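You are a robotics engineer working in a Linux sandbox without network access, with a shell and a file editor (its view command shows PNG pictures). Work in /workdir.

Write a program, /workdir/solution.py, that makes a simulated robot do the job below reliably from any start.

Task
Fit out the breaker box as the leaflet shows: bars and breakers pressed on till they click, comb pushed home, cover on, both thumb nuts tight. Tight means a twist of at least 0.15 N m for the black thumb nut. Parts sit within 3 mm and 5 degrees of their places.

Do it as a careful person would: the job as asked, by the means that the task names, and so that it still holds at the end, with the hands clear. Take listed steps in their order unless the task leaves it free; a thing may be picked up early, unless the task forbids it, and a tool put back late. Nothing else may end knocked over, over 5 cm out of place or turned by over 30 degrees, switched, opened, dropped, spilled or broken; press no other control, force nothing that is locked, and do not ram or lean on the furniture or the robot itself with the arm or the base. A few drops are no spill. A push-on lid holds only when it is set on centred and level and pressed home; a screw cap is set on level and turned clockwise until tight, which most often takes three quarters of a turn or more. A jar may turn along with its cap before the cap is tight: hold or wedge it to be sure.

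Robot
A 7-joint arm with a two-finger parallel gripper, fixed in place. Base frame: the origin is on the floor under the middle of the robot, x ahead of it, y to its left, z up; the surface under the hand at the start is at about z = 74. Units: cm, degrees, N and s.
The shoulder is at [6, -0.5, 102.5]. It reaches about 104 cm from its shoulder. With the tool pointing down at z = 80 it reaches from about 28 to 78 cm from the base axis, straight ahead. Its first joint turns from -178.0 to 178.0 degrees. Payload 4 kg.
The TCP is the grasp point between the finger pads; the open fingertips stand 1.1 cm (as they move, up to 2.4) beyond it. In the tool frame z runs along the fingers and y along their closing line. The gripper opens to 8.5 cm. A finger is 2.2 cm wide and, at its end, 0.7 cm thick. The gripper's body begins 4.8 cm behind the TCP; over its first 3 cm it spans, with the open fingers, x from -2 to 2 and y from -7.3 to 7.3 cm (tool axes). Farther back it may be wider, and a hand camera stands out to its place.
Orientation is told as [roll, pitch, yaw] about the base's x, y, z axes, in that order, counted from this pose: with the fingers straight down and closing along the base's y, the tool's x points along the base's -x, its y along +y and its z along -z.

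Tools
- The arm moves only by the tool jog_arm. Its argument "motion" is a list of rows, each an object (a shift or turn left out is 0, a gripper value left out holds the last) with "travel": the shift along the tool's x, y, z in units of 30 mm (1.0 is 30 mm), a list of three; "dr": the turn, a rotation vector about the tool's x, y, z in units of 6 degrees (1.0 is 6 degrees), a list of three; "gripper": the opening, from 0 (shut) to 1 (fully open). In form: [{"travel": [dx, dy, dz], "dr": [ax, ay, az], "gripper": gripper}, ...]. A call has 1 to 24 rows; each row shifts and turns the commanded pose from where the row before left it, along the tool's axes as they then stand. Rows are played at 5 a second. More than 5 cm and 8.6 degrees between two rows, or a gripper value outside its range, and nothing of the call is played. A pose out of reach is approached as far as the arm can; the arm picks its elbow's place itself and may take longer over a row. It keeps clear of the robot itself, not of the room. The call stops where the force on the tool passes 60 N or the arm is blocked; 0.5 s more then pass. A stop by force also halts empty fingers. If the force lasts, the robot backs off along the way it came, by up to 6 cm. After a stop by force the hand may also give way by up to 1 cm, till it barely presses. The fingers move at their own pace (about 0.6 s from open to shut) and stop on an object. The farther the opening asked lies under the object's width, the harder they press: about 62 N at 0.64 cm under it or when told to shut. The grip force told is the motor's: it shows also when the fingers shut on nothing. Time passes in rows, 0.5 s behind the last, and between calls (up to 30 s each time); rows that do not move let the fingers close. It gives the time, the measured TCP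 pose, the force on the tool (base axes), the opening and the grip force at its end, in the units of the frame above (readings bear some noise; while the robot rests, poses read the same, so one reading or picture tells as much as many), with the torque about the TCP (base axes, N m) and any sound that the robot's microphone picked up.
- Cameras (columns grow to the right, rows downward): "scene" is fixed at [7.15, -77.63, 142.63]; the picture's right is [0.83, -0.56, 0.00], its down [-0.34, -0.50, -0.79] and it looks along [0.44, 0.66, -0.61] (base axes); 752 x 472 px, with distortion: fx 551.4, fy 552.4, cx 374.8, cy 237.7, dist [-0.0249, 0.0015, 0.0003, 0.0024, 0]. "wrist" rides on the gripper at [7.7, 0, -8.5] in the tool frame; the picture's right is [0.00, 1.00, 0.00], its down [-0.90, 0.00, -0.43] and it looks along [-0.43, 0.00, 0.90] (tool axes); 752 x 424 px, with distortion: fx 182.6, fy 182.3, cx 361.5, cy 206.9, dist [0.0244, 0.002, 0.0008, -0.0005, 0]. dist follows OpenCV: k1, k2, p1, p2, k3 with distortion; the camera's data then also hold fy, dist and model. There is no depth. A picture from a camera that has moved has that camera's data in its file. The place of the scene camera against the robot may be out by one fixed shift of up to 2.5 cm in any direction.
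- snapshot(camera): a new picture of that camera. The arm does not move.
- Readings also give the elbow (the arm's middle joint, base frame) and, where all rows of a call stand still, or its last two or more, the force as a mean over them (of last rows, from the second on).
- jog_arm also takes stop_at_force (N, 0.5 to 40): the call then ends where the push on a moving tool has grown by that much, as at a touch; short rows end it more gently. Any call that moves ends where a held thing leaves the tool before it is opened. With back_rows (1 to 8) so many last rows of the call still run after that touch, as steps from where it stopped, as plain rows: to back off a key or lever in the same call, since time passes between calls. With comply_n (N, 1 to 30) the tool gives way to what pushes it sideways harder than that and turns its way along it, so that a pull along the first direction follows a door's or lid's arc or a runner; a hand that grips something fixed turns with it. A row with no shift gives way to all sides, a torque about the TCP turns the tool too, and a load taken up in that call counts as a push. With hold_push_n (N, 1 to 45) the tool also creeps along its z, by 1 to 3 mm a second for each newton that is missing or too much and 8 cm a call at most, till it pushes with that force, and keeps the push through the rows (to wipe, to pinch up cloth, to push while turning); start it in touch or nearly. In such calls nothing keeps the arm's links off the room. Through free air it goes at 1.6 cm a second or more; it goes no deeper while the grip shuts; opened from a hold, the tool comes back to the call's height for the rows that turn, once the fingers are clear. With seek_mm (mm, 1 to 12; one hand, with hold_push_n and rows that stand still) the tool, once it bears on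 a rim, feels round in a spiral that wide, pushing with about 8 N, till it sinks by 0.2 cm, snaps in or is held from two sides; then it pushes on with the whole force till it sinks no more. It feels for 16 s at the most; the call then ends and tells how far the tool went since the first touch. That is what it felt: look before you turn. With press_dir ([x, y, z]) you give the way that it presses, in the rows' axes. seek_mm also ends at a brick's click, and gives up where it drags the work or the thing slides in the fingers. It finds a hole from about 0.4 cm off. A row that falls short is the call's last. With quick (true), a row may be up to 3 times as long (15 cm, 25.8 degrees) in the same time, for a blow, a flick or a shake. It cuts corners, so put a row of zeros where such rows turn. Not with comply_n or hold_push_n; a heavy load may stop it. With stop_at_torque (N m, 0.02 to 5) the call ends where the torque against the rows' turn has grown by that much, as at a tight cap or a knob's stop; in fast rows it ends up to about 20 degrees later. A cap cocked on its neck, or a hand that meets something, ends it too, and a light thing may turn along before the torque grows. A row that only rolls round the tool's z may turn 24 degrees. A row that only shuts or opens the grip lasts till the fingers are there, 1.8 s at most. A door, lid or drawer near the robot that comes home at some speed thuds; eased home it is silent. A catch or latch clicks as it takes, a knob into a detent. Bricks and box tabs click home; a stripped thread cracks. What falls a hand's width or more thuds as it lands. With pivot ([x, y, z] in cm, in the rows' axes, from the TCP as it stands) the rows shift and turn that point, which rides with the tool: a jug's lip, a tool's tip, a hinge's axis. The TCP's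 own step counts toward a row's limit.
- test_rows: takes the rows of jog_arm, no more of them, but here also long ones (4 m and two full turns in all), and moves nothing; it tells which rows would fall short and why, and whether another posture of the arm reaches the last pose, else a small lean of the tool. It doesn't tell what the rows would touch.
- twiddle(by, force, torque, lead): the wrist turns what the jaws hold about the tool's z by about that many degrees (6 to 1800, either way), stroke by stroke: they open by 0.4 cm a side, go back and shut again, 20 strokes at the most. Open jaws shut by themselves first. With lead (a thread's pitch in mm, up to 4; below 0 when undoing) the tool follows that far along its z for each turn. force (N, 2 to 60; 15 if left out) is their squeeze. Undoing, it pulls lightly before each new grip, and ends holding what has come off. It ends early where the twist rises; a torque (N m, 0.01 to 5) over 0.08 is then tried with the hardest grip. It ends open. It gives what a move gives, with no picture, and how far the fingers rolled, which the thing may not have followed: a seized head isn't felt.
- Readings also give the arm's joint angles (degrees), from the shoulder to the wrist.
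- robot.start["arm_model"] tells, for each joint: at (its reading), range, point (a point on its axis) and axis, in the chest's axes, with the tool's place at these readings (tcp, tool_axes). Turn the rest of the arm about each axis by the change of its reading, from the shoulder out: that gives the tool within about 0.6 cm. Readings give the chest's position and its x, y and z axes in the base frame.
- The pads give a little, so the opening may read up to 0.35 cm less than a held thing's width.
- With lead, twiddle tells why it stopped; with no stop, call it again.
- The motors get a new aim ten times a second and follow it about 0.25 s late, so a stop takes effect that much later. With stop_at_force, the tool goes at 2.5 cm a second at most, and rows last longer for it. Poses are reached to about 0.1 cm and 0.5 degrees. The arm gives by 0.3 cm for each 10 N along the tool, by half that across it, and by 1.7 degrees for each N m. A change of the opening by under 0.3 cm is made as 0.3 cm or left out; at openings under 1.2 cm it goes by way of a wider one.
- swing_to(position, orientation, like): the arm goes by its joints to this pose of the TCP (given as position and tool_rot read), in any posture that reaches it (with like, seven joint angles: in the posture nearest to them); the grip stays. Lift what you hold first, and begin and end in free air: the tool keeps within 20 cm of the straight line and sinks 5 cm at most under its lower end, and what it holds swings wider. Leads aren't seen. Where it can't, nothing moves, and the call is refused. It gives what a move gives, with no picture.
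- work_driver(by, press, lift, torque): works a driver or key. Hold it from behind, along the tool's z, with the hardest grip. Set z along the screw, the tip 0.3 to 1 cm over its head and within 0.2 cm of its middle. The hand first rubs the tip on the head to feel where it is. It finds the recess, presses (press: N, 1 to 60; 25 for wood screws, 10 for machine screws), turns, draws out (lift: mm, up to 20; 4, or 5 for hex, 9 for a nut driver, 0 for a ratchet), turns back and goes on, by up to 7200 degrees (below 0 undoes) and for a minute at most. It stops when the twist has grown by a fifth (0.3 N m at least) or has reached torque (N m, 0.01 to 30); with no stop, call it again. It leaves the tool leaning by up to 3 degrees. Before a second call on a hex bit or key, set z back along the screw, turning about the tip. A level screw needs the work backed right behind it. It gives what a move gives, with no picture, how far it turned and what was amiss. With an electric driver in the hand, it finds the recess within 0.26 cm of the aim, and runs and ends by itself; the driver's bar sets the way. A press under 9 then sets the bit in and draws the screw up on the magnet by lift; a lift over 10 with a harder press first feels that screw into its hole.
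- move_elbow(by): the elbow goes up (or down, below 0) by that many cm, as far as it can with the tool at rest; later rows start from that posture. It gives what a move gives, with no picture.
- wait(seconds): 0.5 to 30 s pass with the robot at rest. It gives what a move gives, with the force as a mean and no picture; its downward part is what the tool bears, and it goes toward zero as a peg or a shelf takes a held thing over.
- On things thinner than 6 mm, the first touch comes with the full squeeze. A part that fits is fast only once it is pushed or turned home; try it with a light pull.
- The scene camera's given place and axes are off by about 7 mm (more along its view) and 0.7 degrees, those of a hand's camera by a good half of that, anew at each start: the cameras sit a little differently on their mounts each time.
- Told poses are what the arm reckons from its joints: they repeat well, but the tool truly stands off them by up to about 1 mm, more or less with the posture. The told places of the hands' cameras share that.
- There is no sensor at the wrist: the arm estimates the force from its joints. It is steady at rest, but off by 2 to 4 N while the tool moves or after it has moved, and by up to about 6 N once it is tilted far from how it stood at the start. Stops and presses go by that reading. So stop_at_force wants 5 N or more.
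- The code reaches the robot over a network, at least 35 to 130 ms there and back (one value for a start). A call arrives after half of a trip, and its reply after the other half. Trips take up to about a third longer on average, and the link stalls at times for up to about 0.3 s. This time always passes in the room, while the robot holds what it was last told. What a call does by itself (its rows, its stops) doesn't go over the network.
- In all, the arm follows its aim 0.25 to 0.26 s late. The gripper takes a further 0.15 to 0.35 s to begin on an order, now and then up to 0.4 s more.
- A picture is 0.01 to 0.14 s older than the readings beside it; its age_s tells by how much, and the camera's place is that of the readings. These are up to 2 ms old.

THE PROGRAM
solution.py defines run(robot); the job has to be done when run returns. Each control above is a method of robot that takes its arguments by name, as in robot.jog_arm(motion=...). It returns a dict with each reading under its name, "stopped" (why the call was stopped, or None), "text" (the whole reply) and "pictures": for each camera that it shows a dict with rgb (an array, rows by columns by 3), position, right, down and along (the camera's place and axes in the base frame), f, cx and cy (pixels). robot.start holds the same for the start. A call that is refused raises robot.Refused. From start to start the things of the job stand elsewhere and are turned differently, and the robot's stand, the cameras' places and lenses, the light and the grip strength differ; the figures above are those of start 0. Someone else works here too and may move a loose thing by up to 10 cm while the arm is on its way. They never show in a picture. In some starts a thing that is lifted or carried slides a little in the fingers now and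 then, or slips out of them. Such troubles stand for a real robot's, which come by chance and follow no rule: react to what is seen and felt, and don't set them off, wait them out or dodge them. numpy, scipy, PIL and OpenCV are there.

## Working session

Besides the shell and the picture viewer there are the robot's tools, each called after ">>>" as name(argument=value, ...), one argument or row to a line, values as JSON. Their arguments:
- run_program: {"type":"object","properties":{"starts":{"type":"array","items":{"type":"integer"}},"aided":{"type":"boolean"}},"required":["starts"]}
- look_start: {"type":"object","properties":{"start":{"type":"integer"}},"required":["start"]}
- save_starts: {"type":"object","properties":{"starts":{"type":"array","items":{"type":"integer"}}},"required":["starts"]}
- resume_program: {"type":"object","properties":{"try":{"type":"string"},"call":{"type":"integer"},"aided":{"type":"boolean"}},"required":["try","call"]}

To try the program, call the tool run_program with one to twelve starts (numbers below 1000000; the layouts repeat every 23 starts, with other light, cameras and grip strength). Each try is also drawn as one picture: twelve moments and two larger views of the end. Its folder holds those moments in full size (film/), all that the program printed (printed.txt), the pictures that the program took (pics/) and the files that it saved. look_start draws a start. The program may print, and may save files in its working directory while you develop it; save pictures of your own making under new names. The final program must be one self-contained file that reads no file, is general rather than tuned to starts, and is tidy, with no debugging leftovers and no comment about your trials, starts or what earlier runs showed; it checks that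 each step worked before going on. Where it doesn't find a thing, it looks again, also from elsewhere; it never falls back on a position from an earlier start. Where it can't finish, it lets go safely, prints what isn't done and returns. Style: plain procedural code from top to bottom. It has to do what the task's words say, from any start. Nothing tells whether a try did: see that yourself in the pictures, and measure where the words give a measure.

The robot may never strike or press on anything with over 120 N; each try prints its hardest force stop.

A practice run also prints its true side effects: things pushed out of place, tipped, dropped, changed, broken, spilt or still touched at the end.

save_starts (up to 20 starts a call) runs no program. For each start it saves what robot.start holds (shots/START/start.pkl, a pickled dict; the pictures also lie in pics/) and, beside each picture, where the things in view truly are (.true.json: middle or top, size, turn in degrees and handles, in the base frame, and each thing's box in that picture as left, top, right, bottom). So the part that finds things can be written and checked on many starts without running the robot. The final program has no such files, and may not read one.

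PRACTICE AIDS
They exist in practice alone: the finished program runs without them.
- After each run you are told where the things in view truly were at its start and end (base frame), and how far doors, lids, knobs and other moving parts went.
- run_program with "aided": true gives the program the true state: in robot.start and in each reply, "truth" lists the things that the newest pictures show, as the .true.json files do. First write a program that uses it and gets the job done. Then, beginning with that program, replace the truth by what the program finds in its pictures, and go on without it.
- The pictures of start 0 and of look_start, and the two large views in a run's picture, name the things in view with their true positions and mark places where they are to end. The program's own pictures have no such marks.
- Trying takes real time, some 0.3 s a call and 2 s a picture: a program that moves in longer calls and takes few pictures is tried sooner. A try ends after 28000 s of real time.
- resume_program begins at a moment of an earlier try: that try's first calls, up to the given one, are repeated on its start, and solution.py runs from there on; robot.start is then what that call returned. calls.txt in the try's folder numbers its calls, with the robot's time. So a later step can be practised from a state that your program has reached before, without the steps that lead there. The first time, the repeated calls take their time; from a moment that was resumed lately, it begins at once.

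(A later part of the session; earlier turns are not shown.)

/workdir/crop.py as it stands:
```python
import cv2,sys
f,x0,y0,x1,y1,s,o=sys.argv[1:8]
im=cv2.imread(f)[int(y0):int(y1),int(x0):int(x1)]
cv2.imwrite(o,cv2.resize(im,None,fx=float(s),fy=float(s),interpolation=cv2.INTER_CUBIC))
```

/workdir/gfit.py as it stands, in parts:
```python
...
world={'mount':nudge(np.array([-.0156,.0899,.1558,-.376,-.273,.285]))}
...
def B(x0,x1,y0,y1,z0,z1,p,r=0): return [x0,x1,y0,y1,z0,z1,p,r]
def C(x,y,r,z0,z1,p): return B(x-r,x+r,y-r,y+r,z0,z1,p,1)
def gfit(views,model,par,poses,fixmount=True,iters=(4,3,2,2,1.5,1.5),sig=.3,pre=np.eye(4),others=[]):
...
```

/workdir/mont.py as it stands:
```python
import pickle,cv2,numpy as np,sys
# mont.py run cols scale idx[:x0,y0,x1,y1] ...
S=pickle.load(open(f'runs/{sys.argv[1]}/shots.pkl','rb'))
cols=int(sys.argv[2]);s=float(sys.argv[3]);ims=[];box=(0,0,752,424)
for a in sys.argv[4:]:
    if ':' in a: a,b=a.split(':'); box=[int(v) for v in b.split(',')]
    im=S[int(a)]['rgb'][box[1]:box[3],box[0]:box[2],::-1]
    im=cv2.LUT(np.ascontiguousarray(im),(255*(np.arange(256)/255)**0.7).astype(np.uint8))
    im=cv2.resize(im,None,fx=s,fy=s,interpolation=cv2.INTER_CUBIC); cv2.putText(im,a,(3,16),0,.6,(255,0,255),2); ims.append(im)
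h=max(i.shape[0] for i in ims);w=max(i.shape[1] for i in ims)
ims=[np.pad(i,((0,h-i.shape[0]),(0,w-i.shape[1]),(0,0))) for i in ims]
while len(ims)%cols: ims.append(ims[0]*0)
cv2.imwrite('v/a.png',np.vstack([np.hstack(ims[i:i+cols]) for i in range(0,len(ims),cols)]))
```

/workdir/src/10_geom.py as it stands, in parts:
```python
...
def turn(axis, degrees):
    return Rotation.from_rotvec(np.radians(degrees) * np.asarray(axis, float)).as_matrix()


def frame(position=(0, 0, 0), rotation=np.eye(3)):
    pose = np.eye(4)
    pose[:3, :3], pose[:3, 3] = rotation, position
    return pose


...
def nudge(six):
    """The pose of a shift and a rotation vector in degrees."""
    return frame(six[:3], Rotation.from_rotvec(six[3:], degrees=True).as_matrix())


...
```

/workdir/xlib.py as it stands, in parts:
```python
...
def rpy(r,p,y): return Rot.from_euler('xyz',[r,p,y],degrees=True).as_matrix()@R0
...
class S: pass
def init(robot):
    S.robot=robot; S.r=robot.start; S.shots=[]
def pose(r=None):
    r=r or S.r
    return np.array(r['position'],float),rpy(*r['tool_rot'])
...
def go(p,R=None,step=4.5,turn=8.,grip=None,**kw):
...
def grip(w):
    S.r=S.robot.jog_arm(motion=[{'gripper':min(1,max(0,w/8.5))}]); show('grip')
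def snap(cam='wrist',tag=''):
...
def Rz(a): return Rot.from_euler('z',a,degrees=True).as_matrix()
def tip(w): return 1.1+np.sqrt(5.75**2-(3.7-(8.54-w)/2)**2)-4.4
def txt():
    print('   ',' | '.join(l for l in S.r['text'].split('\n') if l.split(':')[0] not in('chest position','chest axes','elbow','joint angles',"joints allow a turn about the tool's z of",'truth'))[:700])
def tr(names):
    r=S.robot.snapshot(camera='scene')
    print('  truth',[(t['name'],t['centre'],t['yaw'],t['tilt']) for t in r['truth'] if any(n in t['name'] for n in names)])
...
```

View /workdir/v/a.png

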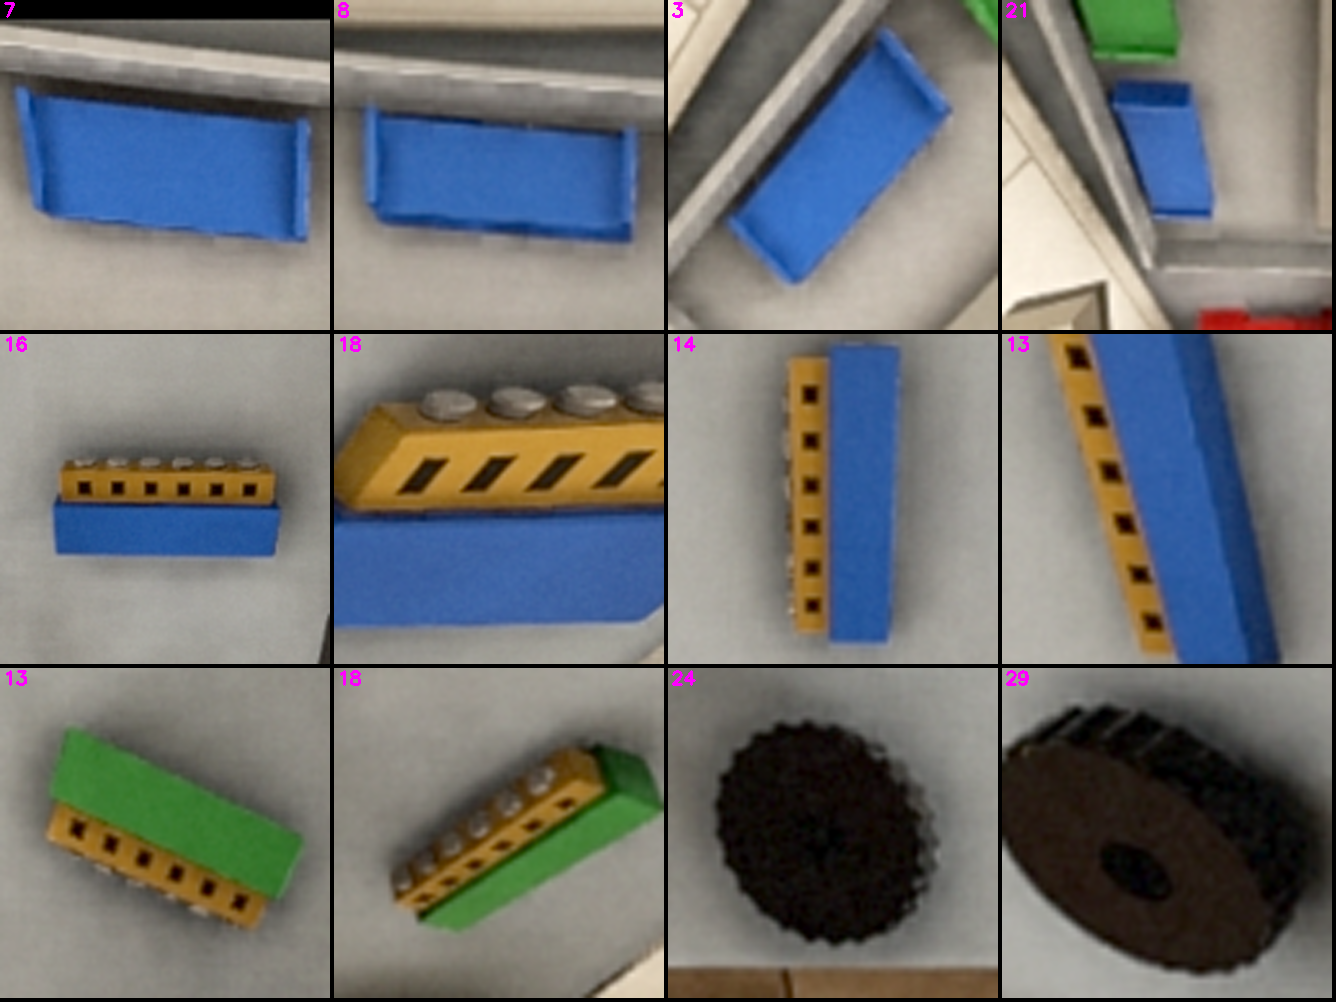

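```bash
cd /workdir; cat > t.py <<'E'
from gfit import *
world['mount']=nudge(np.array([-.087,.127,.144,-.30,.03,.15]))
def bar(p):
    return lambda q:[B(-q['l'],q['l'],-q['w'],q['w'],0,q['h'],p),B(-q['bl'],q['bl'],-q['bw'],q['bw'],q['h'],q['bh'],BRASS)]
par=dict(l=2.8,w=.7,h=1.4,bl=2.6,bw=.4,bh=2.2)
pre=frame([0,1.1,.7],turn(X,90))
for p,c,yaw in((BLUE,(62.4,33.3),179),(GREEN,(60.7,22.9),-112)):
  for d in(0,180):
    gfit([V[i] for i in(13,14,15,16,17,18)],bar(p),par,[*c,74,yaw+d],pre=pre)
gfit([V[i] for i in(24,25,26,27,28,29)],lambda q:[C(0,0,q['r'],0,q['h'],BLACK)],dict(r=1.2,h=1.4),[45.3,-26.1,74,0])
gfit([V[i] for i in(24,25,26,27,28,29)],lambda q:[C(0,0,q['r'],0,q['h'],BLACK)],dict(r=1.2,h=1.4),[47.1,-33.2,74,0])
E
python t.py; cut -c1-260 runs/009_start0/printed.txt | tail -22; tail -12 runs/009_start0/calls.txt; sed -n '/^def run/,$p' runs/009_start0/solution.py
```

```text
l=2.783 w=0.668 h=1.329 bl=2.572 bw=0.393 bh=2.185
pose [ 62.33   33.225  74.116 179.263] rms 0.28
l=2.769 w=0.729 h=1.401? bl=2.799 bw=0.672 bh=2.271
pose [ 62.356  33.299  74.093 359.278] rms 0.07
l=2.743 w=0.893 h=1.365 bl=2.569 bw=0.670 bh=2.209
pose [  60.652   22.866   74.    -112.57 ] rms 0.23
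l=2.703 w=0.724 h=1.207? bl=2.865 bw=0.180? bh=2.071
pose [60.918 22.731 73.999 67.535] rms 0.07
r=1.257 h=1.479?
pose [ 4.5293e+01 -2.6121e+01  7.4089e+01 -2.0000e-03] rms 0.23
r=1.270 h=1.443?
pose [ 4.7097e+01 -3.3208e+01  7.4115e+01  1.0000e-03] rms 0.16
c [57.18, -19.63, 79.69] [13.9, -0.1, -93.0] F [-0.9, 0.0, 1.8] T [0.02, -0.14, 0.1] w 8.5 0.0  
grip t 360.9 p [57.27, -19.58, 79.73] r [14.0, -0.1, -92.9] F [0.7, 0.7, 2.6] g 8.12 1.1 q [-25.8, 41.5, -3.1, 99.1, -6.2, 26.4, 116.0] stop None [] {}
w [57.27, -19.58, 79.73] [14.0, -0.1, -92.9] F [0.7, 0.7, 2.6] T [-0.1, -0.18, 0.09] w 8.12 1.1  
grip t 362.2 p [57.35, -19.6, 79.87] r [14.2, -0.2, -93.0] F [3.3, -0.1, 2.9] g 7.88 2.6 q [-25.8, 41.4, -3.1, 99.1, -6.2, 26.4, 115.9] stop None [] {}
w [57.35, -19.6, 79.87] [14.2, -0.2, -93.0] F [3.3, -0.1, 2.9] T [-0.05, -0.06, 0.1] w 7.88 2.6  
grip t 363.1 p [57.49, -19.61, 80.03] r [14.5, -0.3, -92.9] F [4.9, 0.6, 4.1] g 7.53 3.3 q [-25.8, 41.2, -3.2, 99.1, -6.2, 26.2, 116.0] stop None [] {}
w [57.49, -19.61, 80.03] [14.5, -0.3, -92.9] F [4.9, 0.6, 4.1] T [-0.15, -0.05, 0.13] w 7.53 3.3  
grip t 364.9 p [57.77, -19.63, 80.36] r [14.4, -0.3, -93.2] F [6.1, -0.1, 8.6] g 6.79 60.9 q [-25.4, 41.1, -2.9, 98.4, -6.1, 27.0, 115.4] stop None [] {}
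w [57.77, -19.63, 80.36] [14.4, -0.3, -93.2] F [6.1, -0.1, 8.6] T [-0.02, -0.25, 0.06] w 6.79 60.9  
grip t 366.9 p [57.75, -19.61, 80.41] r [14.0, -0.5, -93.2] F [-0.7, 0.1, -0.3] g 8.5 0.0 q [-24.9, 41.1, -2.5, 98.1, -5.8, 27.6, 114.9] stop None [] {}
  truth [('breaker box base', [59.0, -17.9, 77.8], -93.0, 0), ('orange comb busbar', [54.6, -19.5, 76.8], -93.0, 0), ('breaker box cover', [58.5, -45.0, 76.7], -90.0, 0), ('white breaker', [58.9, -18.7, 78.3], -93.0, 0), ('grey breaker', [58.8, -20.5, 78.3], -
cover
grip t 374.1 p [62.26, -45.03, 80.54] r [-0.2, 0.0, -90.3] F [-0.6, -0.7, -0.4] g 1.4 62.2 q [-38.7, 75.4, 0.2, 17.4, -0.1, 87.2, 128.4] stop None [] {}
lift [62.35, -45.11, 82.73] [0.1, -0.1, -90.4] F [-0.4, 0.3, -3.1] T [-0.03, -0.09, 0.08] w 1.4 61.5  
lift [62.14, -44.93, 88.05] [0.4, -0.3, -90.4] F [0.5, 0.1, -2.6] T [-0.07, -0.09, -0.14] w 1.4 61.8  {'out of reach, approached as far as the arm can': 'row 4 (row 4: joint 4 at its end (1 is at the shoulder); short by 1.9 cm and 0.0 degrees)'}
  truth [('breaker box cover', [58.3, -44.9, 84.2], -90.0, 1)]
  truth [('breaker box cover', [58.9, -17.8, 88.8], -93.0, 0)]
[ 0.05 -0.02  2.46] [62.89, -18.12, 85.06] [-0.1, -0.1, -93.1] F [-0.7, 0.3, -0.7] T [-0.07, -0.14, 0.0] w 1.4 61.7  
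[-0.01 -0.01  1.04] [62.83, -18.11, 83.64] [0.2, 0.3, -93.1] F [-0.6, 1.3, -1.1] T [-0.26, -0.25, 0.02] w 1.4 61.7  
go t 387.5 p [62.89, -18.09, 82.98] r [0.1, -0.1, -93.1] F [-1.1, 0.4, 0.7] g 1.4 61.6 q [-16.6, 50.1, 2.3, 69.5, -1.9, 60.3, 105.9] stop stopped in row 4: the force on the tool changed by as much as was asked; the commanded pose now lies on the row's line, as
[0.05 0.01 0.38] [62.89, -18.09, 82.98] [0.1, -0.1, -93.1] F [-1.1, 0.4, 0.7] T [-0.09, -0.19, 0.02] w 1.4 61.6 stopped in row 4: the force on the tool changed by as much as was asked; the commanded pose now lies on the row's line, as far along as the tool got
  truth [('breaker box base', [59.0, -17.9, 77.8], -93.0, 0), ('breaker box cover', [59.0, -17.9, 79.1], -93.0, 0)]
390 381.1 s jog_arm
391 381.1 s snapshot
392 381.2 s snapshot
393 382.3 s jog_arm
394 382.4 s snapshot
395 384.7 s jog_arm
396 384.8 s snapshot
397 385.9 s jog_arm
398 386.0 s snapshot
399 387.5 s jog_arm
400 387.6 s snapshot
401 387.6 s snapshot
def run(robot):
    init(robot)
    B=np.array([59.0,-17.9,74]);RB=Rz(-93)
    ph=14; Rx=Rot.from_euler('x',ph,degrees=True).as_matrix(); c=Rx[:,1]; a=-Rx[:,2]
    R=RB@Rx@rpy(0,0,0); t=np.array([1.8,-1.645,5.71]); W=lambda v:B+RB@v
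    go([55,-19,95],rpy(0,0,220),grip=1); go(W(t-8*a),R); snap(tag='pre')
    go(W(t-1*a+.4*c),R); brief('a'); go(W(t-1*a-.1*c),R); brief('b'); go(W(t-.1*c),R); brief('c'); snap(tag='in')
    for w in(8.1,7.8,7.4,0):
        grip(w); brief('w')
        if 'heard' in S.r: break
    snap(tag='shut'); grip(8.5); go(W(t-8*a),R); snap(tag='after'); tr(['comb','base','breaker'])
    print('cover')
    B=np.array([59.0,-17.9,74]); C=np.array([58.46,-45.02,74]); RC=Rz(-90.2)
    g=np.array([0,3.85,4.15+tip(1.2)]); R=rpy(0,0,-90.2); p=C+RC@g
    go([55,-25,98],R,grip=3/8.5); go(p+[0,0,8],R); snap(tag='pre'); go(p,R); grip(0); snap(tag='gripped'); go(p+[0,0,2],R,step=1); brief('lift'); go(p+[0,0,13],R,step=2); brief('lift'); snap(tag='held'); tr(['cover'])
    R=rpy(0,0,-93); p=B+RB@(g+[0,0,2]); go(p+[0,0,10],R,step=2); snap(tag='above'); tr(['cover']); go(p+[0,0,6.2],R,step=2); snap(tag='above')
    for i in range(3):
        go(p+[0,0,(2.5,1,-.5)[i]],R,step=.5,stop_at_force=8); brief(str((pose()[0]-p).round(2))); snap(tag='down')
        if S.r['stopped']: break
    tr(['cover','base'])
```

```bash
cd /workdir; cat > body.py <<'E'
def run(robot):
    init(robot)
    B=np.array([58.95,-17.87,74]);RB=Rz(-93.2); W=lambda v:B+RB@np.array(v,float)
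    def rel(tag):
        r=S.r; p=RB.T@(np.array(r['position'])-B); print(tag,p.round(2),(RB.T@np.array(r['force'])).round(0),r['tool_rot'],r['grip_width'],r.get('heard',''),(r['stopped'] or '')[:60])
    grip(1.9); p,R=pose(); go(p+[0,0,8]); tr(['cover','base']); 
    for n,st in(([45.35,-26.1,74],(-9.7,-6.4)),([47.15,-33.2,74],(9.7,6.4))):
        R=rpy(0,0,170); t=tip(2.45)-.06; n=np.array(n)
        go(n+[0,0,16],R,grip=.5); go(n+[0,0,t+.25],R); grip(0); go(n+[0,0,16],R); snap(tag='held')
        go(W([*st,7.6+t+.25+3]),R);  snap(tag='over'); go(W([*st,7.6+t+.25+.4]),R); go(W([*st,7.6+t+.25-1.5]),R,step=.15,stop_at_force=6); rel('touch')
        snap(tag='on')
        for k in range(5):
            S.r=robot.twiddle(by=720,lead=1.0,torque=.25); rel('tw'); txt()
            tr(['nut'])
            if S.r['stopped'] or 'twist' in S.r['text']: break
        p,R=pose(); go(p+[0,0,8]); snap(tag='after')
E
cat xlib.py body.py > solution.py
```

```text
(no output)
```

>>> resume_program(
  try="009_start0",
  call=401,
  aided=true,
)

```text
start 0: the program ran to its end; ended at 600 s after 35 calls; force stops 0; side effects: none; picture: runs/015_start0/film.png
truly, at the start (base frame, cm): breaker box base middle [57.6, -17.8, 77.8], turned -94.0 degrees; orange comb busbar middle [49.7, 29.7, 74.8], turned -12.0 degrees; breaker box cover middle [58.5, -45.0, 76.7], turned -90.0 degrees; red main switch middle [62.0, 2.4, 77.5], turned -86.0 degrees; earth leakage unit middle [61.7, 9.8, 77.5], turned -82.0 degrees; white breaker middle [49.8, 12.1, 77.5], turned -96.0 degrees; grey breaker middle [54.5, -3.2, 77.5], turned -84.0 degrees; grey breaker middle [51.7, 22.1, 77.5], turned -92.0 degrees; black breaker middle [50.9, 5.8, 77.5], turned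 -90.0 degrees; blue neutral bar middle [62.5, 33.3, 74.7], turned 179.0 degrees; green earth bar middle [60.8, 22.9, 74.7], turned -112.0 degrees; black thumb nut middle [45.4, -26.1, 74.7], turned 73.0 degrees; black thumb nut middle [47.2, -33.2, 74.7], turned 113.0 degrees; leaflet middle [77.6, 31.0, 87.3], turned 90.0 degrees
truly, at the end (base frame, cm): breaker box base middle [59.0, -17.9, 77.8], turned -93.0 degrees; breaker box cover middle [59.0, -17.8, 78.8], turned -93.0 degrees; red main switch middle [59.3, -12.3, 78.3], turned -93.0 degrees; earth leakage unit middle [59.1, -16.0, 78.3], turned -93.0 degrees; white breaker middle [58.9, -18.7, 78.3], turned -93.0 degrees; grey breaker middle [58.8, -20.5, 78.3], turned -93.0 degrees; grey breaker middle [58.7, -22.3, 78.3], turned -93.0 degrees; black breaker middle [58.6, -24.3, 78.3], turned -93.0 degrees; blue neutral bar middle [62.5, 33.3, 74.7], turned 179.0 degrees; green earth bar middle [60.8, 22.9, 74.7], turned -112.0 degrees; black thumb nut middle [53.2, -7.8, 80.5], turned -98.0 degrees; black thumb nut middle [64.8, -27.9, 81.1], turned -25.0 degrees; leaflet middle [77.4, -14.0, 87.3], turned -90.0 degrees; leaflet middle [77.6, -59.0, 87.3], turned 90.0 degrees; black top ring middle [101.0, -29.0, 74.8], turned 90.0 degrees
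as much 
tw [-9.7  -6.41  8.93] [ 0. -0.  0.] [0.8, -0.2, -10.1] 3.71  
    time_s: 453.6 | position: [53.09, -7.83, 82.93] | tool_rot: [0.8, -0.2, -10.1] | force: [-0.1, 0.0, 0.2] | mean force: [-0.1, 0.14, 0.01] | ft_torque: [0.01, -0.12, 0.06] | grip_width: 3.71 | grip_force: 0.1 | fingers rolled: 720.0 | strokes: 5
  truth [('black thumb nut', [53.2, -7.8, 80.9], 70.0, 0), ('black thumb nut', [47.2, -33.2, 74.7], 113.0, 0)]
tw [-9.75 -6.34  8.67] [ 0. -0. -0.] [-0.3, -0.3, -10.1] 3.67  
    time_s: 512.3 | position: [53.16, -7.78, 82.67] | tool_rot: [-0.3, -0.3, -10.1] | force: [-0.4, -0.4, -0.1] | mean force: [-0.46, -0.51, -0.18] | ft_torque: [0.0, -0.14, 0.07] | grip_width: 3.67 | grip_force: 0.1 | fingers rolled: 720.0 | strokes: 5
  truth [('black thumb nut', [53.1, -7.8, 80.7], 65.0, 0), ('black thumb nut', [47.2, -33.2, 74.7], 113.0, 0)]
tw [-9.76 -6.44  8.53] [ 0. -1.  0.] [-0.8, 0.3, 68.4] 3.64  the twist at the wrist rose to the torque asked for
    time_s: 565.4 | position: [53.06, -7.77, 82.53] | tool_rot: [-0.8, 0.3, 68.4] | force: [-0.7, -0.4, 0.2] | mean force: [-0.64, -0.39, 0.14] | ft_torque: [0.0, -0.22, 0.01] | grip_width: 3.64 | grip_force: 0.0 | fingers rolled: 506.0 | strokes: 5 | stopped: the twist at the wrist rose to the torque asked for
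  truth [('black thumb nut', [53.1, -7.8, 80.5], -98.0, 0), ('black thumb nut', [47.2, -33.2, 74.7], 113.0, 0)]
grip t 572.9 p [47.17, -33.15, 76.66] r [0.1, 0.1, 170.1] F [-1.5, 0.1, 0.3] g 2.48 62.2 q [-35.1, 48.1, 6.5, 89.0, -7.0, 43.2, 34.6] stop None [] {}
go t 580.9 p [64.79, -27.9, 83.05] r [0.0, 0.3, 169.9] F [-0.7, 1.4, 1.3] g 2.48 61.9 q [-22.8, 57.5, 7.2, 53.3, -6.6, 69.3, 18.8] stop stopped in row 13: the force on the tool changed by as much as was asked; the commanded pose now lies on the row's line, as far along as the tool got [] {}
touch [9.69 6.39 9.05] [-1. -1.  1.] [0.0, 0.3, 169.9] 2.48  stopped in row 13: the force on the tool changed by as much 
tw [9.66 6.39 9.08] [ 1. -0. -0.] [-0.6, 0.2, 62.3] 3.74  the twist at the wrist rose to the torque asked for
    time_s: 598.5 | position: [64.79, -27.87, 83.08] | tool_rot: [-0.6, 0.2, 62.3] | force: [-0.4, -0.5, -0.3] | mean force: [-0.5, -0.35, -0.23] | ft_torque: [-0.04, -0.1, 0.15] | grip_width: 3.74 | grip_force: 0.0 | fingers rolled: 94.0 | strokes: 3 | stopped: the twist at the wrist rose to the torque asked for
  truth [('black thumb nut', [53.2, -7.8, 80.5], -98.0, 0), ('black thumb nut', [64.8, -27.9, 81.1], -25.0, 0)]
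```

```bash
cd /workdir; cut -c1-200 runs/015_start0/printed.txt | head -12; python mont.py 015_start0 4 1.3 0:240,130,490,380 1 2 3 4 5 6 7
```

```text
grip t 390.4 p [62.88, -18.13, 82.97] r [0.1, 0.1, -93.2] F [0.2, 0.9, 1.4] g 1.93 0.1 q [-16.4, 50.1, 2.9, 69.5, -2.7, 60.5, 106.5] stop None [] {}
  truth [('breaker box base', [59.0, -17.9, 77.8], -93.0, 0), ('breaker box cover', [59.1, -17.8, 78.6], -93.0, 1)]
grip t 397.7 p [45.24, -26.15, 76.62] r [0.5, -0.1, 169.9] F [-1.3, 0.0, 0.6] g 2.48 61.9 q [-19.1, 44.5, 22.2, 101.8, -24.6, 38.3, 45.0] stop None [] {}
go t 404.7 p [53.02, -7.78, 83.02] r [0.0, 0.0, 169.8] F [0.4, 0.2, 1.2] g 2.48 61.7 q [6.1, 38.3, 24.2, 98.4, -20.1, 47.6, 17.0] stop stopped in row 13: the force on the tool changed by as much as wa
touch [-9.74 -6.48  9.02] [-0.  0.  1.] [0.0, 0.0, 169.8] 2.48  stopped in row 13: the force on the tool changed by as much 
tw [-9.7  -6.41  8.93] [ 0. -0.  0.] [0.8, -0.2, -10.1] 3.71  
    time_s: 453.6 | position: [53.09, -7.83, 82.93] | tool_rot: [0.8, -0.2, -10.1] | force: [-0.1, 0.0, 0.2] | mean force: [-0.1, 0.14, 0.01] | ft_torque: [0.01, -0.12, 0.06] | grip_width: 3.71 | grip
  truth [('black thumb nut', [53.2, -7.8, 80.9], 70.0, 0), ('black thumb nut', [47.2, -33.2, 74.7], 113.0, 0)]
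tw [-9.75 -6.34  8.67] [ 0. -0. -0.] [-0.3, -0.3, -10.1] 3.67  
    time_s: 512.3 | position: [53.16, -7.78, 82.67] | tool_rot: [-0.3, -0.3, -10.1] | force: [-0.4, -0.4, -0.1] | mean force: [-0.46, -0.51, -0.18] | ft_torque: [0.0, -0.14, 0.07] | grip_width: 3.67 |
  truth [('black thumb nut', [53.1, -7.8, 80.7], 65.0, 0), ('black thumb nut', [47.2, -33.2, 74.7], 113.0, 0)]
tw [-9.76 -6.44  8.53] [ 0. -1.  0.] [-0.8, 0.3, 68.4] 3.64  the twist at the wrist rose to the torque asked for
```

View /workdir/v/a.png

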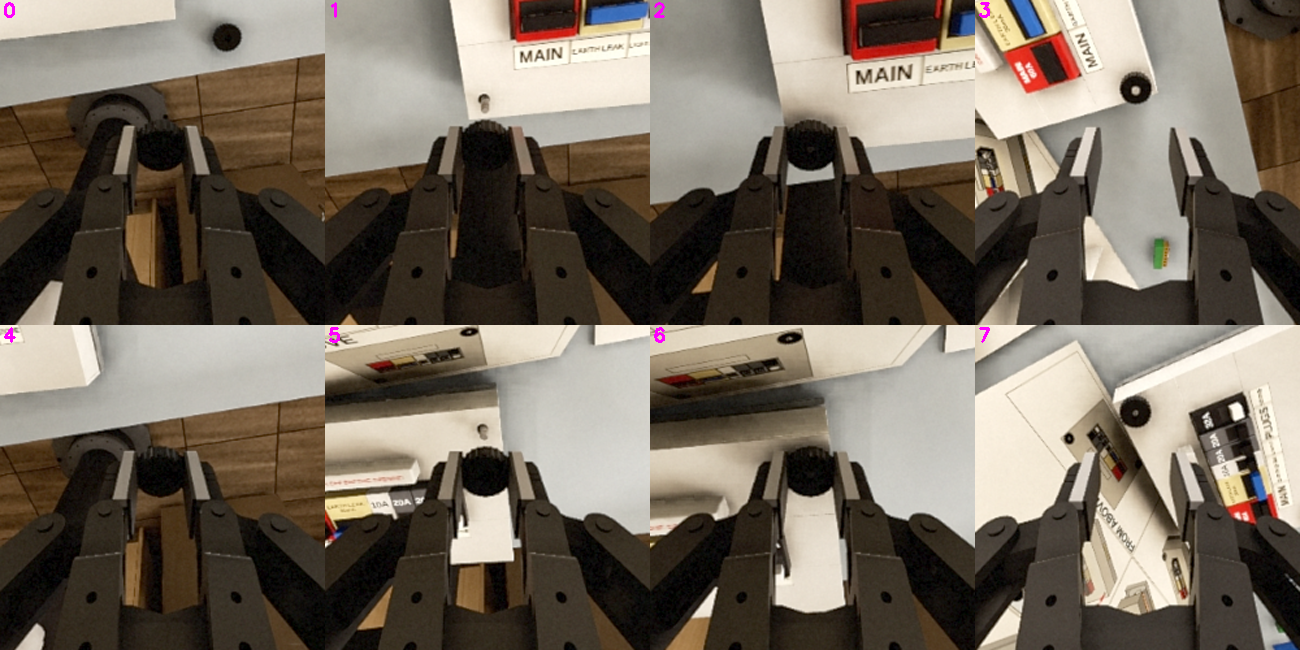

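```bash
cd /workdir; python - <<'E'
import pickle
S=pickle.load(open('runs/015_start0/shots.pkl','rb'))
for i,s in enumerate(S): print(i,[(t['name'][-5:],t['centre'],t['yaw'],t['tilt'],t.get('size')) for t in s['truth'] if any(k in t['name'] for k in('cover','nut','base'))])
E
ls runs/015_start0/film | head -20; python mont.py 015_start0 2 2.2 1:240,130,540,280 5 3:240,100,540,270 7
```

```text
0 [(' base', [59.0, -17.9, 77.8], -93.0, 0, [22.0, 16.0, 7.6]), ('cover', [59.1, -17.8, 78.6], -93.0, 1, [22.0, 16.0, 5.5]), ('b nut', [45.5, -26.2, 88.1], 72.0, 1, [2.5, 2.4, 1.4]), ('b nut', [47.2, -33.2, 74.7], 113.0, 0, [2.5, 2.4, 1.4])]
1 [(' base', [59.0, -17.9, 77.8], -93.0, 0, [22.0, 16.0, 7.6]), ('cover', [59.1, -17.8, 78.6], -93.0, 1, [22.0, 16.0, 5.5]), ('b nut', [53.2, -7.8, 85.3], 72.0, 1, [2.5, 2.4, 1.4]), ('b nut', [47.2, -33.2, 74.7], 113.0, 0, [2.5, 2.4, 1.4])]
2 [(' base', [59.0, -17.9, 77.8], -93.0, 0, [22.0, 16.0, 7.6]), ('cover', [59.1, -17.8, 78.6], -93.0, 1, [22.0, 16.0, 5.5]), ('b nut', [53.1, -7.8, 81.1], 72.0, 0, [2.5, 2.4, 1.4]), ('b nut', [47.2, -33.2, 74.7], 113.0, 0, [2.5, 2.4, 1.4])]
3 [(' base', [59.0, -17.9, 77.8], -93.0, 0, [22.0, 16.0, 7.6]), ('cover', [59.0, -17.8, 78.9], -93.0, 2, [22.0, 16.0, 5.5]), ('b nut', [53.1, -7.8, 80.5], -98.0, 0, [2.5, 2.4, 1.4]), ('b nut', [47.2, -33.2, 74.7], 113.0, 0, [2.5, 2.4, 1.4])]
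4 [(' base', [59.0, -17.9, 77.8], -93.0, 0, [22.0, 16.0, 7.6]), ('cover', [59.0, -17.8, 78.9], -93.0, 2, [22.0, 16.0, 5.5]), ('b nut', [53.1, -7.8, 80.5], -98.0, 0, [2.5, 2.4, 1.4]), ('b nut', [47.2, -33.3, 88.0], 113.0, 0, [2.5, 2.4, 1.4])]
5 [(' base', [59.0, -17.9, 77.8], -93.0, 0, [22.0, 16.0, 7.6]), ('cover', [59.0, -17.8, 78.9], -93.0, 2, [22.0, 16.0, 5.5]), ('b nut', [53.1, -7.8, 80.5], -98.0, 0, [2.5, 2.4, 1.4]), ('b nut', [64.9, -28.0, 85.2], 113.0, 1, [2.5, 2.4, 1.4])]
6 [(' base', [59.0, -17.9, 77.8], -93.0, 0, [22.0, 16.0, 7.6]), ('cover', [59.0, -17.8, 78.9], -93.0, 2, [22.0, 16.0, 5.5]), ('b nut', [53.2, -7.8, 80.5], -98.0, 0, [2.5, 2.4, 1.4]), ('b nut', [64.8, -27.9, 81.1], 112.0, 0, [2.5, 2.4, 1.4])]
7 [(' base', [59.0, -17.9, 77.8], -93.0, 0, [22.0, 16.0, 7.6]), ('cover', [59.0, -17.8, 78.8], -93.0, 2, [22.0, 16.0, 5.5]), ('b nut', [53.2, -7.8, 80.5], -98.0, 0, [2.5, 2.4, 1.4]), ('b nut', [64.8, -27.9, 81.1], -25.0, 0, [2.5, 2.4, 1.4])]
00_353s.png
01_372s.png
02_389s.png
03_391s.png
04_454s.png
05_454s.png
06_512s.png
07_565s.png
08_565s.png
09_599s.png
10_599s.png
11_600s.png
```

View /workdir/v/a.png

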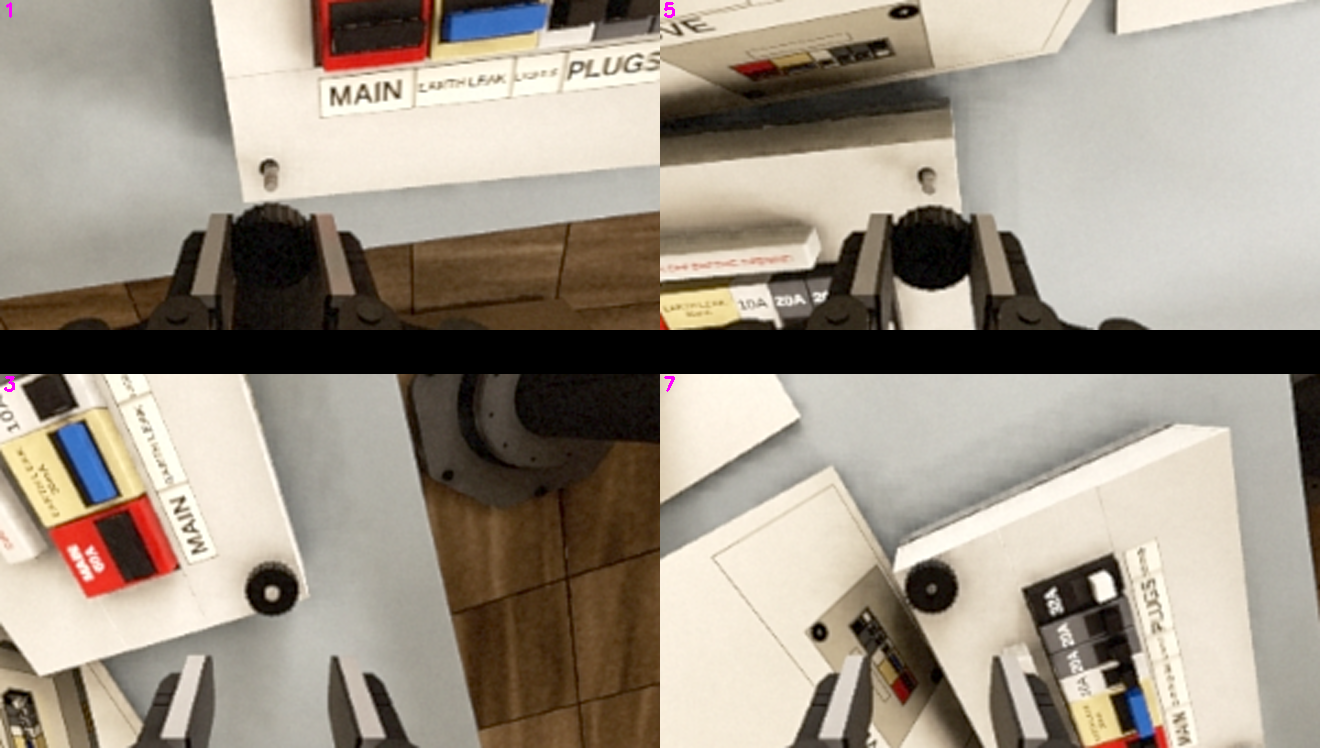

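```bash
cd /workdir; sed -n '400,420p' runs/015_start0/calls.txt | tr '\n' ';'; cat > body.py <<'E'
def run(robot):
    init(robot)
    B=np.array([58.95,-17.87,74]);RB=Rz(-93.2); W=lambda v:B+RB@np.array(v,float)
    def rel(tag):
        r=S.r; p=RB.T@(np.array(r['position'])-B); print(tag,p.round(2),(RB.T@np.array(r['force'])).round(0),r.get('heard',''),(r['stopped'] or '')[:30])
    R=RB@rpy(0,0,-90); t=tip(0)-.06
    go(W([0,0,16]),R,grip=0)
    for x,y in((-7,-6.4),(7.2,6.4),(9,-6.4),(-9,6.4),(-9.3,0),(9.3,0)):
        go(W([x,y,11.5]),R); go(W([x,y,6.6+t])); go(W([x,y,5+t]),step=.15,stop_at_force=5); print('z',round(pose()[0][2]-74-t,2),end=' ')
        go(pose()[0]+[0,0,-.8]); print('pressed',round(pose()[0][2]-74-t,2),end=' '); rel(''); go(W([x,y,11.5]),R); tr(['cover'])
    go(W([0,-10,16]),R)
    R=RB@Rot.from_euler('x',50,degrees=True).as_matrix()@rpy(0,0,-90)
    go(W([0,-14,14]),R); go(W([0,-12,3]),R); snap(tag='front')
E
cat xlib.py body.py > solution.py
```

```text
400 389.1 s snapshot;401 389.2 s snapshot;402 390.4 s jog_arm;403 391.4 s jog_arm;404 391.5 s snapshot;405 394.6 s jog_arm;406 395.8 s jog_arm;407 397.7 s jog_arm;408 399.0 s jog_arm;409 399.0 s snapshot;410 400.8 s jog_arm;411 400.8 s snapshot;412 401.6 s jog_arm;413 404.7 s jog_arm;414 404.8 s snapshot;415 453.6 s twiddle;416 453.7 s snapshot;417 512.3 s twiddle;418 512.4 s snapshot;419 565.4 s twiddle;420 565.5 s snapshot;
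```

>>> resume_program(
  try="015_start0",
  call=404,
  aided=true,
)

```text
start 0: the program ran to its end; ended at 441 s after 41 calls; force stops 0; side effects: none; picture: runs/016_start0/film.png
truly, at the start (base frame, cm): breaker box base middle [57.6, -17.8, 77.8], turned -94.0 degrees; orange comb busbar middle [49.7, 29.7, 74.8], turned -12.0 degrees; breaker box cover middle [58.5, -45.0, 76.7], turned -90.0 degrees; red main switch middle [62.0, 2.4, 77.5], turned -86.0 degrees; earth leakage unit middle [61.7, 9.8, 77.5], turned -82.0 degrees; white breaker middle [49.8, 12.1, 77.5], turned -96.0 degrees; grey breaker middle [54.5, -3.2, 77.5], turned -84.0 degrees; grey breaker middle [51.7, 22.1, 77.5], turned -92.0 degrees; black breaker middle [50.9, 5.8, 77.5], turned -90.0 degrees; blue neutral bar middle [62.5, 33.3, 74.7], turned 179.0 degrees; green earth bar middle [60.8, 22.9, 74.7], turned -112.0 degrees; black thumb nut middle [45.4, -26.1, 74.7], turned 73.0 degrees; black thumb nut middle [47.2, -33.2, 74.7], turned 113.0 degrees; leaflet middle [77.6, 31.0, 87.3], turned 90.0 degrees
truly, at the end (base frame, cm): breaker box base middle [59.0, -17.9, 77.8], turned -93.0 degrees; breaker box cover middle [59.1, -17.8, 78.6], turned -93.0 degrees; red main switch middle [59.3, -12.3, 78.3], turned -93.0 degrees; earth leakage unit middle [59.1, -16.0, 78.3], turned -93.0 degrees; white breaker middle [58.9, -18.7, 78.3], turned -93.0 degrees; grey breaker middle [58.8, -20.5, 78.3], turned -93.0 degrees; grey breaker middle [58.7, -22.3, 78.3], turned -93.0 degrees; black breaker middle [58.6, -24.3, 78.3], turned -93.0 degrees; blue neutral bar middle [62.5, 33.3, 74.7], turned 179.0 degrees; green earth bar middle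 [60.8, 22.9, 74.7], turned -112.0 degrees; black thumb nut middle [45.4, -26.1, 74.7], turned 73.0 degrees; black thumb nut middle [47.2, -33.2, 74.7], turned 113.0 degrees; leaflet middle [77.4, -14.0, 87.3], turned -90.0 degrees
go t 399.9 p [52.93, -10.51, 82.34] r [0.1, 0.0, 177.1] F [-0.2, 0.0, 1.8] g 0.0 51.9 q [1.5, 39.1, 22.1, 97.9, -18.9, 46.7, 26.3] stop stopped in row 7: the force on the tool changed by as much as was asked; the commanded pose now lies on the row's line, as far along as the tool got [] {}
z 5.98 pressed 5.88  [-7.07 -6.42  8.24] [-2. -4. 15.]  
  truth [('breaker box cover', [59.1, -17.8, 78.6], -93.0, 1)]
go t 406.4 p [64.97, -25.39, 82.16] r [0.1, -0.2, 177.0] F [0.0, -1.1, 1.5] g 0.0 51.9 q [-15.0, 57.7, 20.6, 56.5, -18.4, 68.7, 30.3] stop stopped in row 9: the force on the tool changed by as much as was asked; the commanded pose now lies on the row's line, as far along as the tool got [] {}
z 5.8 pressed 5.78  [7.18 6.44 8.14] [-0. -4. 12.]  
  truth [('breaker box cover', [59.1, -17.8, 78.6], -93.0, 1)]
go t 412.7 p [52.06, -26.53, 82.33] r [-0.2, 0.0, 176.6] F [1.0, 0.1, 1.1] g 0.0 51.6 q [-19.1, 44.0, 18.9, 86.5, -16.7, 52.5, 39.9] stop stopped in row 8: the force on the tool changed by as much as was asked; the commanded pose now lies on the row's line, as far along as the tool got [] {}
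z 5.97 pressed 5.92  [ 9.16 -6.41  8.28] [-2. -2. 13.]  
  truth [('breaker box cover', [59.1, -17.8, 78.6], -93.0, 1)]
go t 420.4 p [65.88, -9.17, 82.16] r [0.3, -0.1, 176.9] F [1.3, 0.6, 1.5] g 0.0 52.3 q [0.5, 52.6, 19.3, 67.7, -16.9, 62.4, 16.5] stop stopped in row 9: the force on the tool changed by as much as was asked; the commanded pose now lies on the row's line, as far along as the tool got [] {}
z 5.8 pressed 5.78  [-9.07  6.44  8.14] [-1. -3. 13.]  
  truth [('breaker box cover', [59.1, -17.8, 78.6], -93.0, 1)]
go t 425.7 p [59.43, -8.6, 82.26] r [-0.2, 0.0, 176.9] F [1.0, -0.5, 2.2] g 0.0 52.1 q [1.0, 44.9, 18.1, 84.3, -16.1, 53.4, 18.8] stop stopped in row 7: the force on the tool changed by as much as was asked; the commanded pose now lies on the row's line, as far along as the tool got [] {}
z 5.9 pressed 5.82  [-9.34 -0.06  8.18] [-0. -3. 14.]  
  truth [('breaker box cover', [59.1, -17.8, 78.6], -93.0, 1)]
go t 433.6 p [58.49, -27.24, 82.26] r [0.2, 0.1, 176.8] F [-1.4, 0.3, 1.7] g 0.0 51.7 q [-18.4, 50.5, 18.0, 72.0, -15.9, 59.7, 35.1] stop stopped in row 9: the force on the tool changed by as much as was asked; the commanded pose now lies on the row's line, as far along as the tool got [] {}
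z 5.9 pressed 5.87  [9.39 0.06 8.23] [-2. -5. 13.]  
  truth [('breaker box cover', [59.1, -17.8, 78.6], -93.0, 1)]
```

```bash
cd /workdir; python mont.py 016_start0 1 1.6 0:0,0,752,300; cp v/a.png v/b.png; python - <<'E'
import cv2,numpy as np
a=cv2.imread('v/b.png'); b=cv2.imread('runs/015_start0/film/11_600s.png'); print(b.shape)
E
python crop.py runs/004_start0/pics/007_wrist.png 200 0 600 250 3 v/c.png
```

```text
(400, 640, 3)
```

View /workdir/v/b.png

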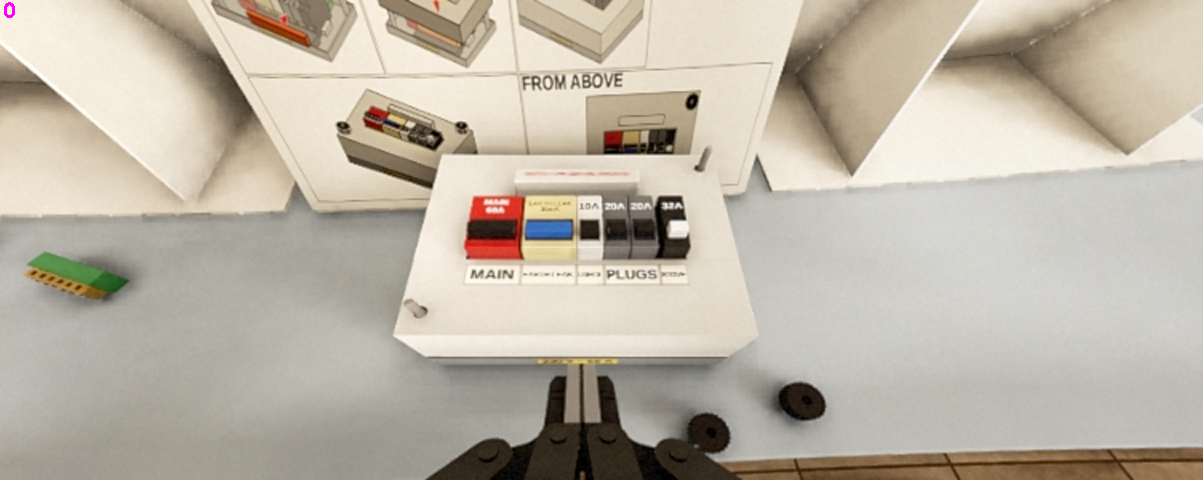

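```bash
cd /workdir; cat > body.py <<'E'
def run(robot):
    init(robot); globals()['show']=lambda t='':0
    B=np.array([58.95,-17.87,74]);RB=Rz(-93.2); W=lambda v:B+RB@np.array(v,float)
    R=RB@rpy(0,0,180); t=tip(0)-.06
    go(W([0,-8,16]),RB@rpy(0,0,-90),grip=0); go(W([0,-8,16]),R)
    for n,x,y,z in(('table',0,-10,0),('shelf',2,-6.6,2),('comb',2,-5,3.6),('red f',-5.6,-3.25,5.3),('red f2',-5.6,-4.4,5.3),('yel f',-1.8,-3.25,5.3),('grey f',3.6,-3.25,5.3),('blk f',7.3,-3.25,5.3),('red b',-5.6,3.25,5.3),('yel b',-1.8,3.25,5.3),('red top',-5.6,1.3,7.2),('yel top',-1.8,1.3,7.2),
        ('wall',-11.5,0,2),('wall r',11.5,0,2),('floor',-6,-6,.8),('rail',8.7,0,1.5),('seat',-4.5,6.2,1.3),('lip',-8.3,6.2,1.6),('stud',-9.7,-6.4,7.6),('shoulder',-9.7,-7.52,5.5)):
        go(W([x,y,11.5]),R); go(W([x,y,z+.7+t])); go(W([x,y,z-.8+t]),step=.15,stop_at_force=5); print(n,round(pose()[0][2]-74-t,2),S.r.get('heard',''),end='; ')
        go(W([x,y,11.5]),R)
E
cat xlib.py body.py > solution.py
```

```text
(no output)
```

>>> resume_program(
  try="008_start0",
  call=363,
)

```text
start 0: the program ran to its end; ended at 458 s after 82 calls; force stops 2, the hardest at 60 N; side effects: none; picture: runs/017_start0/film.png
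truly, at the start (base frame, cm): breaker box base middle [57.6, -17.8, 77.8], turned -94.0 degrees; orange comb busbar middle [49.7, 29.7, 74.8], turned -12.0 degrees; breaker box cover middle [58.5, -45.0, 76.7], turned -90.0 degrees; red main switch middle [62.0, 2.4, 77.5], turned -86.0 degrees; earth leakage unit middle [61.7, 9.8, 77.5], turned -82.0 degrees; white breaker middle [49.8, 12.1, 77.5], turned -96.0 degrees; grey breaker middle [54.5, -3.2, 77.5], turned -84.0 degrees; grey breaker middle [51.7, 22.1, 77.5], turned -92.0 degrees; black breaker middle [50.9, 5.8, 77.5], turned -90.0 degrees; blue neutral bar middle [62.5, 33.3, 74.7], turned 179.0 degrees; green earth bar middle [60.8, 22.9, 74.7], turned -112.0 degrees; black thumb nut middle [45.4, -26.1, 74.7], turned 73.0 degrees; black thumb nut middle [47.2, -33.2, 74.7], turned 113.0 degrees; leaflet middle [77.6, 31.0, 87.3], turned 90.0 degrees
truly, at the end (base frame, cm): breaker box base middle [59.0, -17.9, 77.8], turned -93.0 degrees; orange comb busbar middle [54.6, -19.5, 76.8], turned -93.0 degrees; breaker box cover middle [58.5, -45.0, 76.7], turned -90.0 degrees; red main switch middle [59.3, -12.3, 78.3], turned -93.0 degrees; earth leakage unit middle [59.1, -16.0, 78.3], turned -93.0 degrees; white breaker middle [58.9, -18.7, 78.3], turned -93.0 degrees; grey breaker middle [58.8, -20.5, 78.3], turned -93.0 degrees; grey breaker middle [58.7, -22.3, 78.3], turned -93.0 degrees; black breaker middle [58.6, -24.3, 78.3], turned -93.0 degrees; blue neutral bar middle [62.5, 33.3, 74.7], turned 179.0 degrees; green earth bar middle [60.8, 22.9, 74.7], turned -112.0 degrees; black thumb nut middle [45.4, -26.1, 74.7], turned 73.0 degrees; black thumb nut middle [47.2, -33.2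, 74.7], turned 113.0 degrees; leaflet middle [77.4, -14.0, 87.3], turned -90.0 degrees
table -0.02 ; shelf 1.99 ; comb 4.62 ; red f 6.12 ; red f2 5.23 ; yel f 6.54 ; grey f 6.51 ; blk f 6.46 ; red b 6.56 ; yel b 6.54 ; red top 7.14 ; yel top 7.14 ; wall 1.77 ; wall r 1.77 ; floor 1.51 ; rail 1.85 ; seat 1.17 ; lip 1.48 ; stud 7.52 ; shoulder 6.94 ;
```

```bash
cd /workdir
cat > body.py <<'E'
def run(robot):
    init(robot); globals()['show']=lambda t='':0
    B=np.array([58.95,-17.87,74]);RB=Rz(-93.2); W=lambda v:B+RB@np.array(v,float)
    R=RB@rpy(0,0,-90); t=tip(0)-.06
    go(W([0,-4,16]),R,grip=0)
    go(W([0,-6.4,6.6+t])); go(W([0,-6.4,5+t]),step=.15,stop_at_force=5); go(pose()[0]+[0,0,-.6])
    for d in((0,0),(0,-.5),(0,1),(0,-.5),(.5,0),(-1,0),(.5,-.5)):
        S.r=robot.jog_arm(motion=[{'travel':(R.T@RB@[d[0]/6,d[1]/6,0]).tolist()}]*2); print(d,round(pose()[0][2]-74-t,2),(RB.T@np.array(S.r['force'])).round(0),S.r.get('heard',''))
    go(W([0,-6.4,12]),R); tr(['cover'])
    for w,yaw,ds in((0,-90,(.85,1.15,1.35,1.55,1.8,2.1,2.5)),(4.5,-90,(.85,1.15,1.35,1.55,1.8,2.1,2.5)),(4.5,180,(1.2,1.4,1.7,2.1))):
        R=RB@rpy(0,0,yaw); t=tip(w)-.06; print('\nw',w,yaw,end=': ')
        for d in ds:
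            if yaw==-90: x,y=11+d+w/2,-2
            else: x,y=11+d,-2
            go(W([x,y,7+t]),R,grip=w/8.5); go(W([x,y,6+t])); go(W([x,y,.3+t]),step=.25,stop_at_force=5); print(d,round(5.85-(pose()[0][2]-74-t),2),end='; ')
            go(W([x,y,7+t]),R)
        go(W([13,-2,14]),R)
E
cat xlib.py body.py > solution.py
```

```text
(no output)
```

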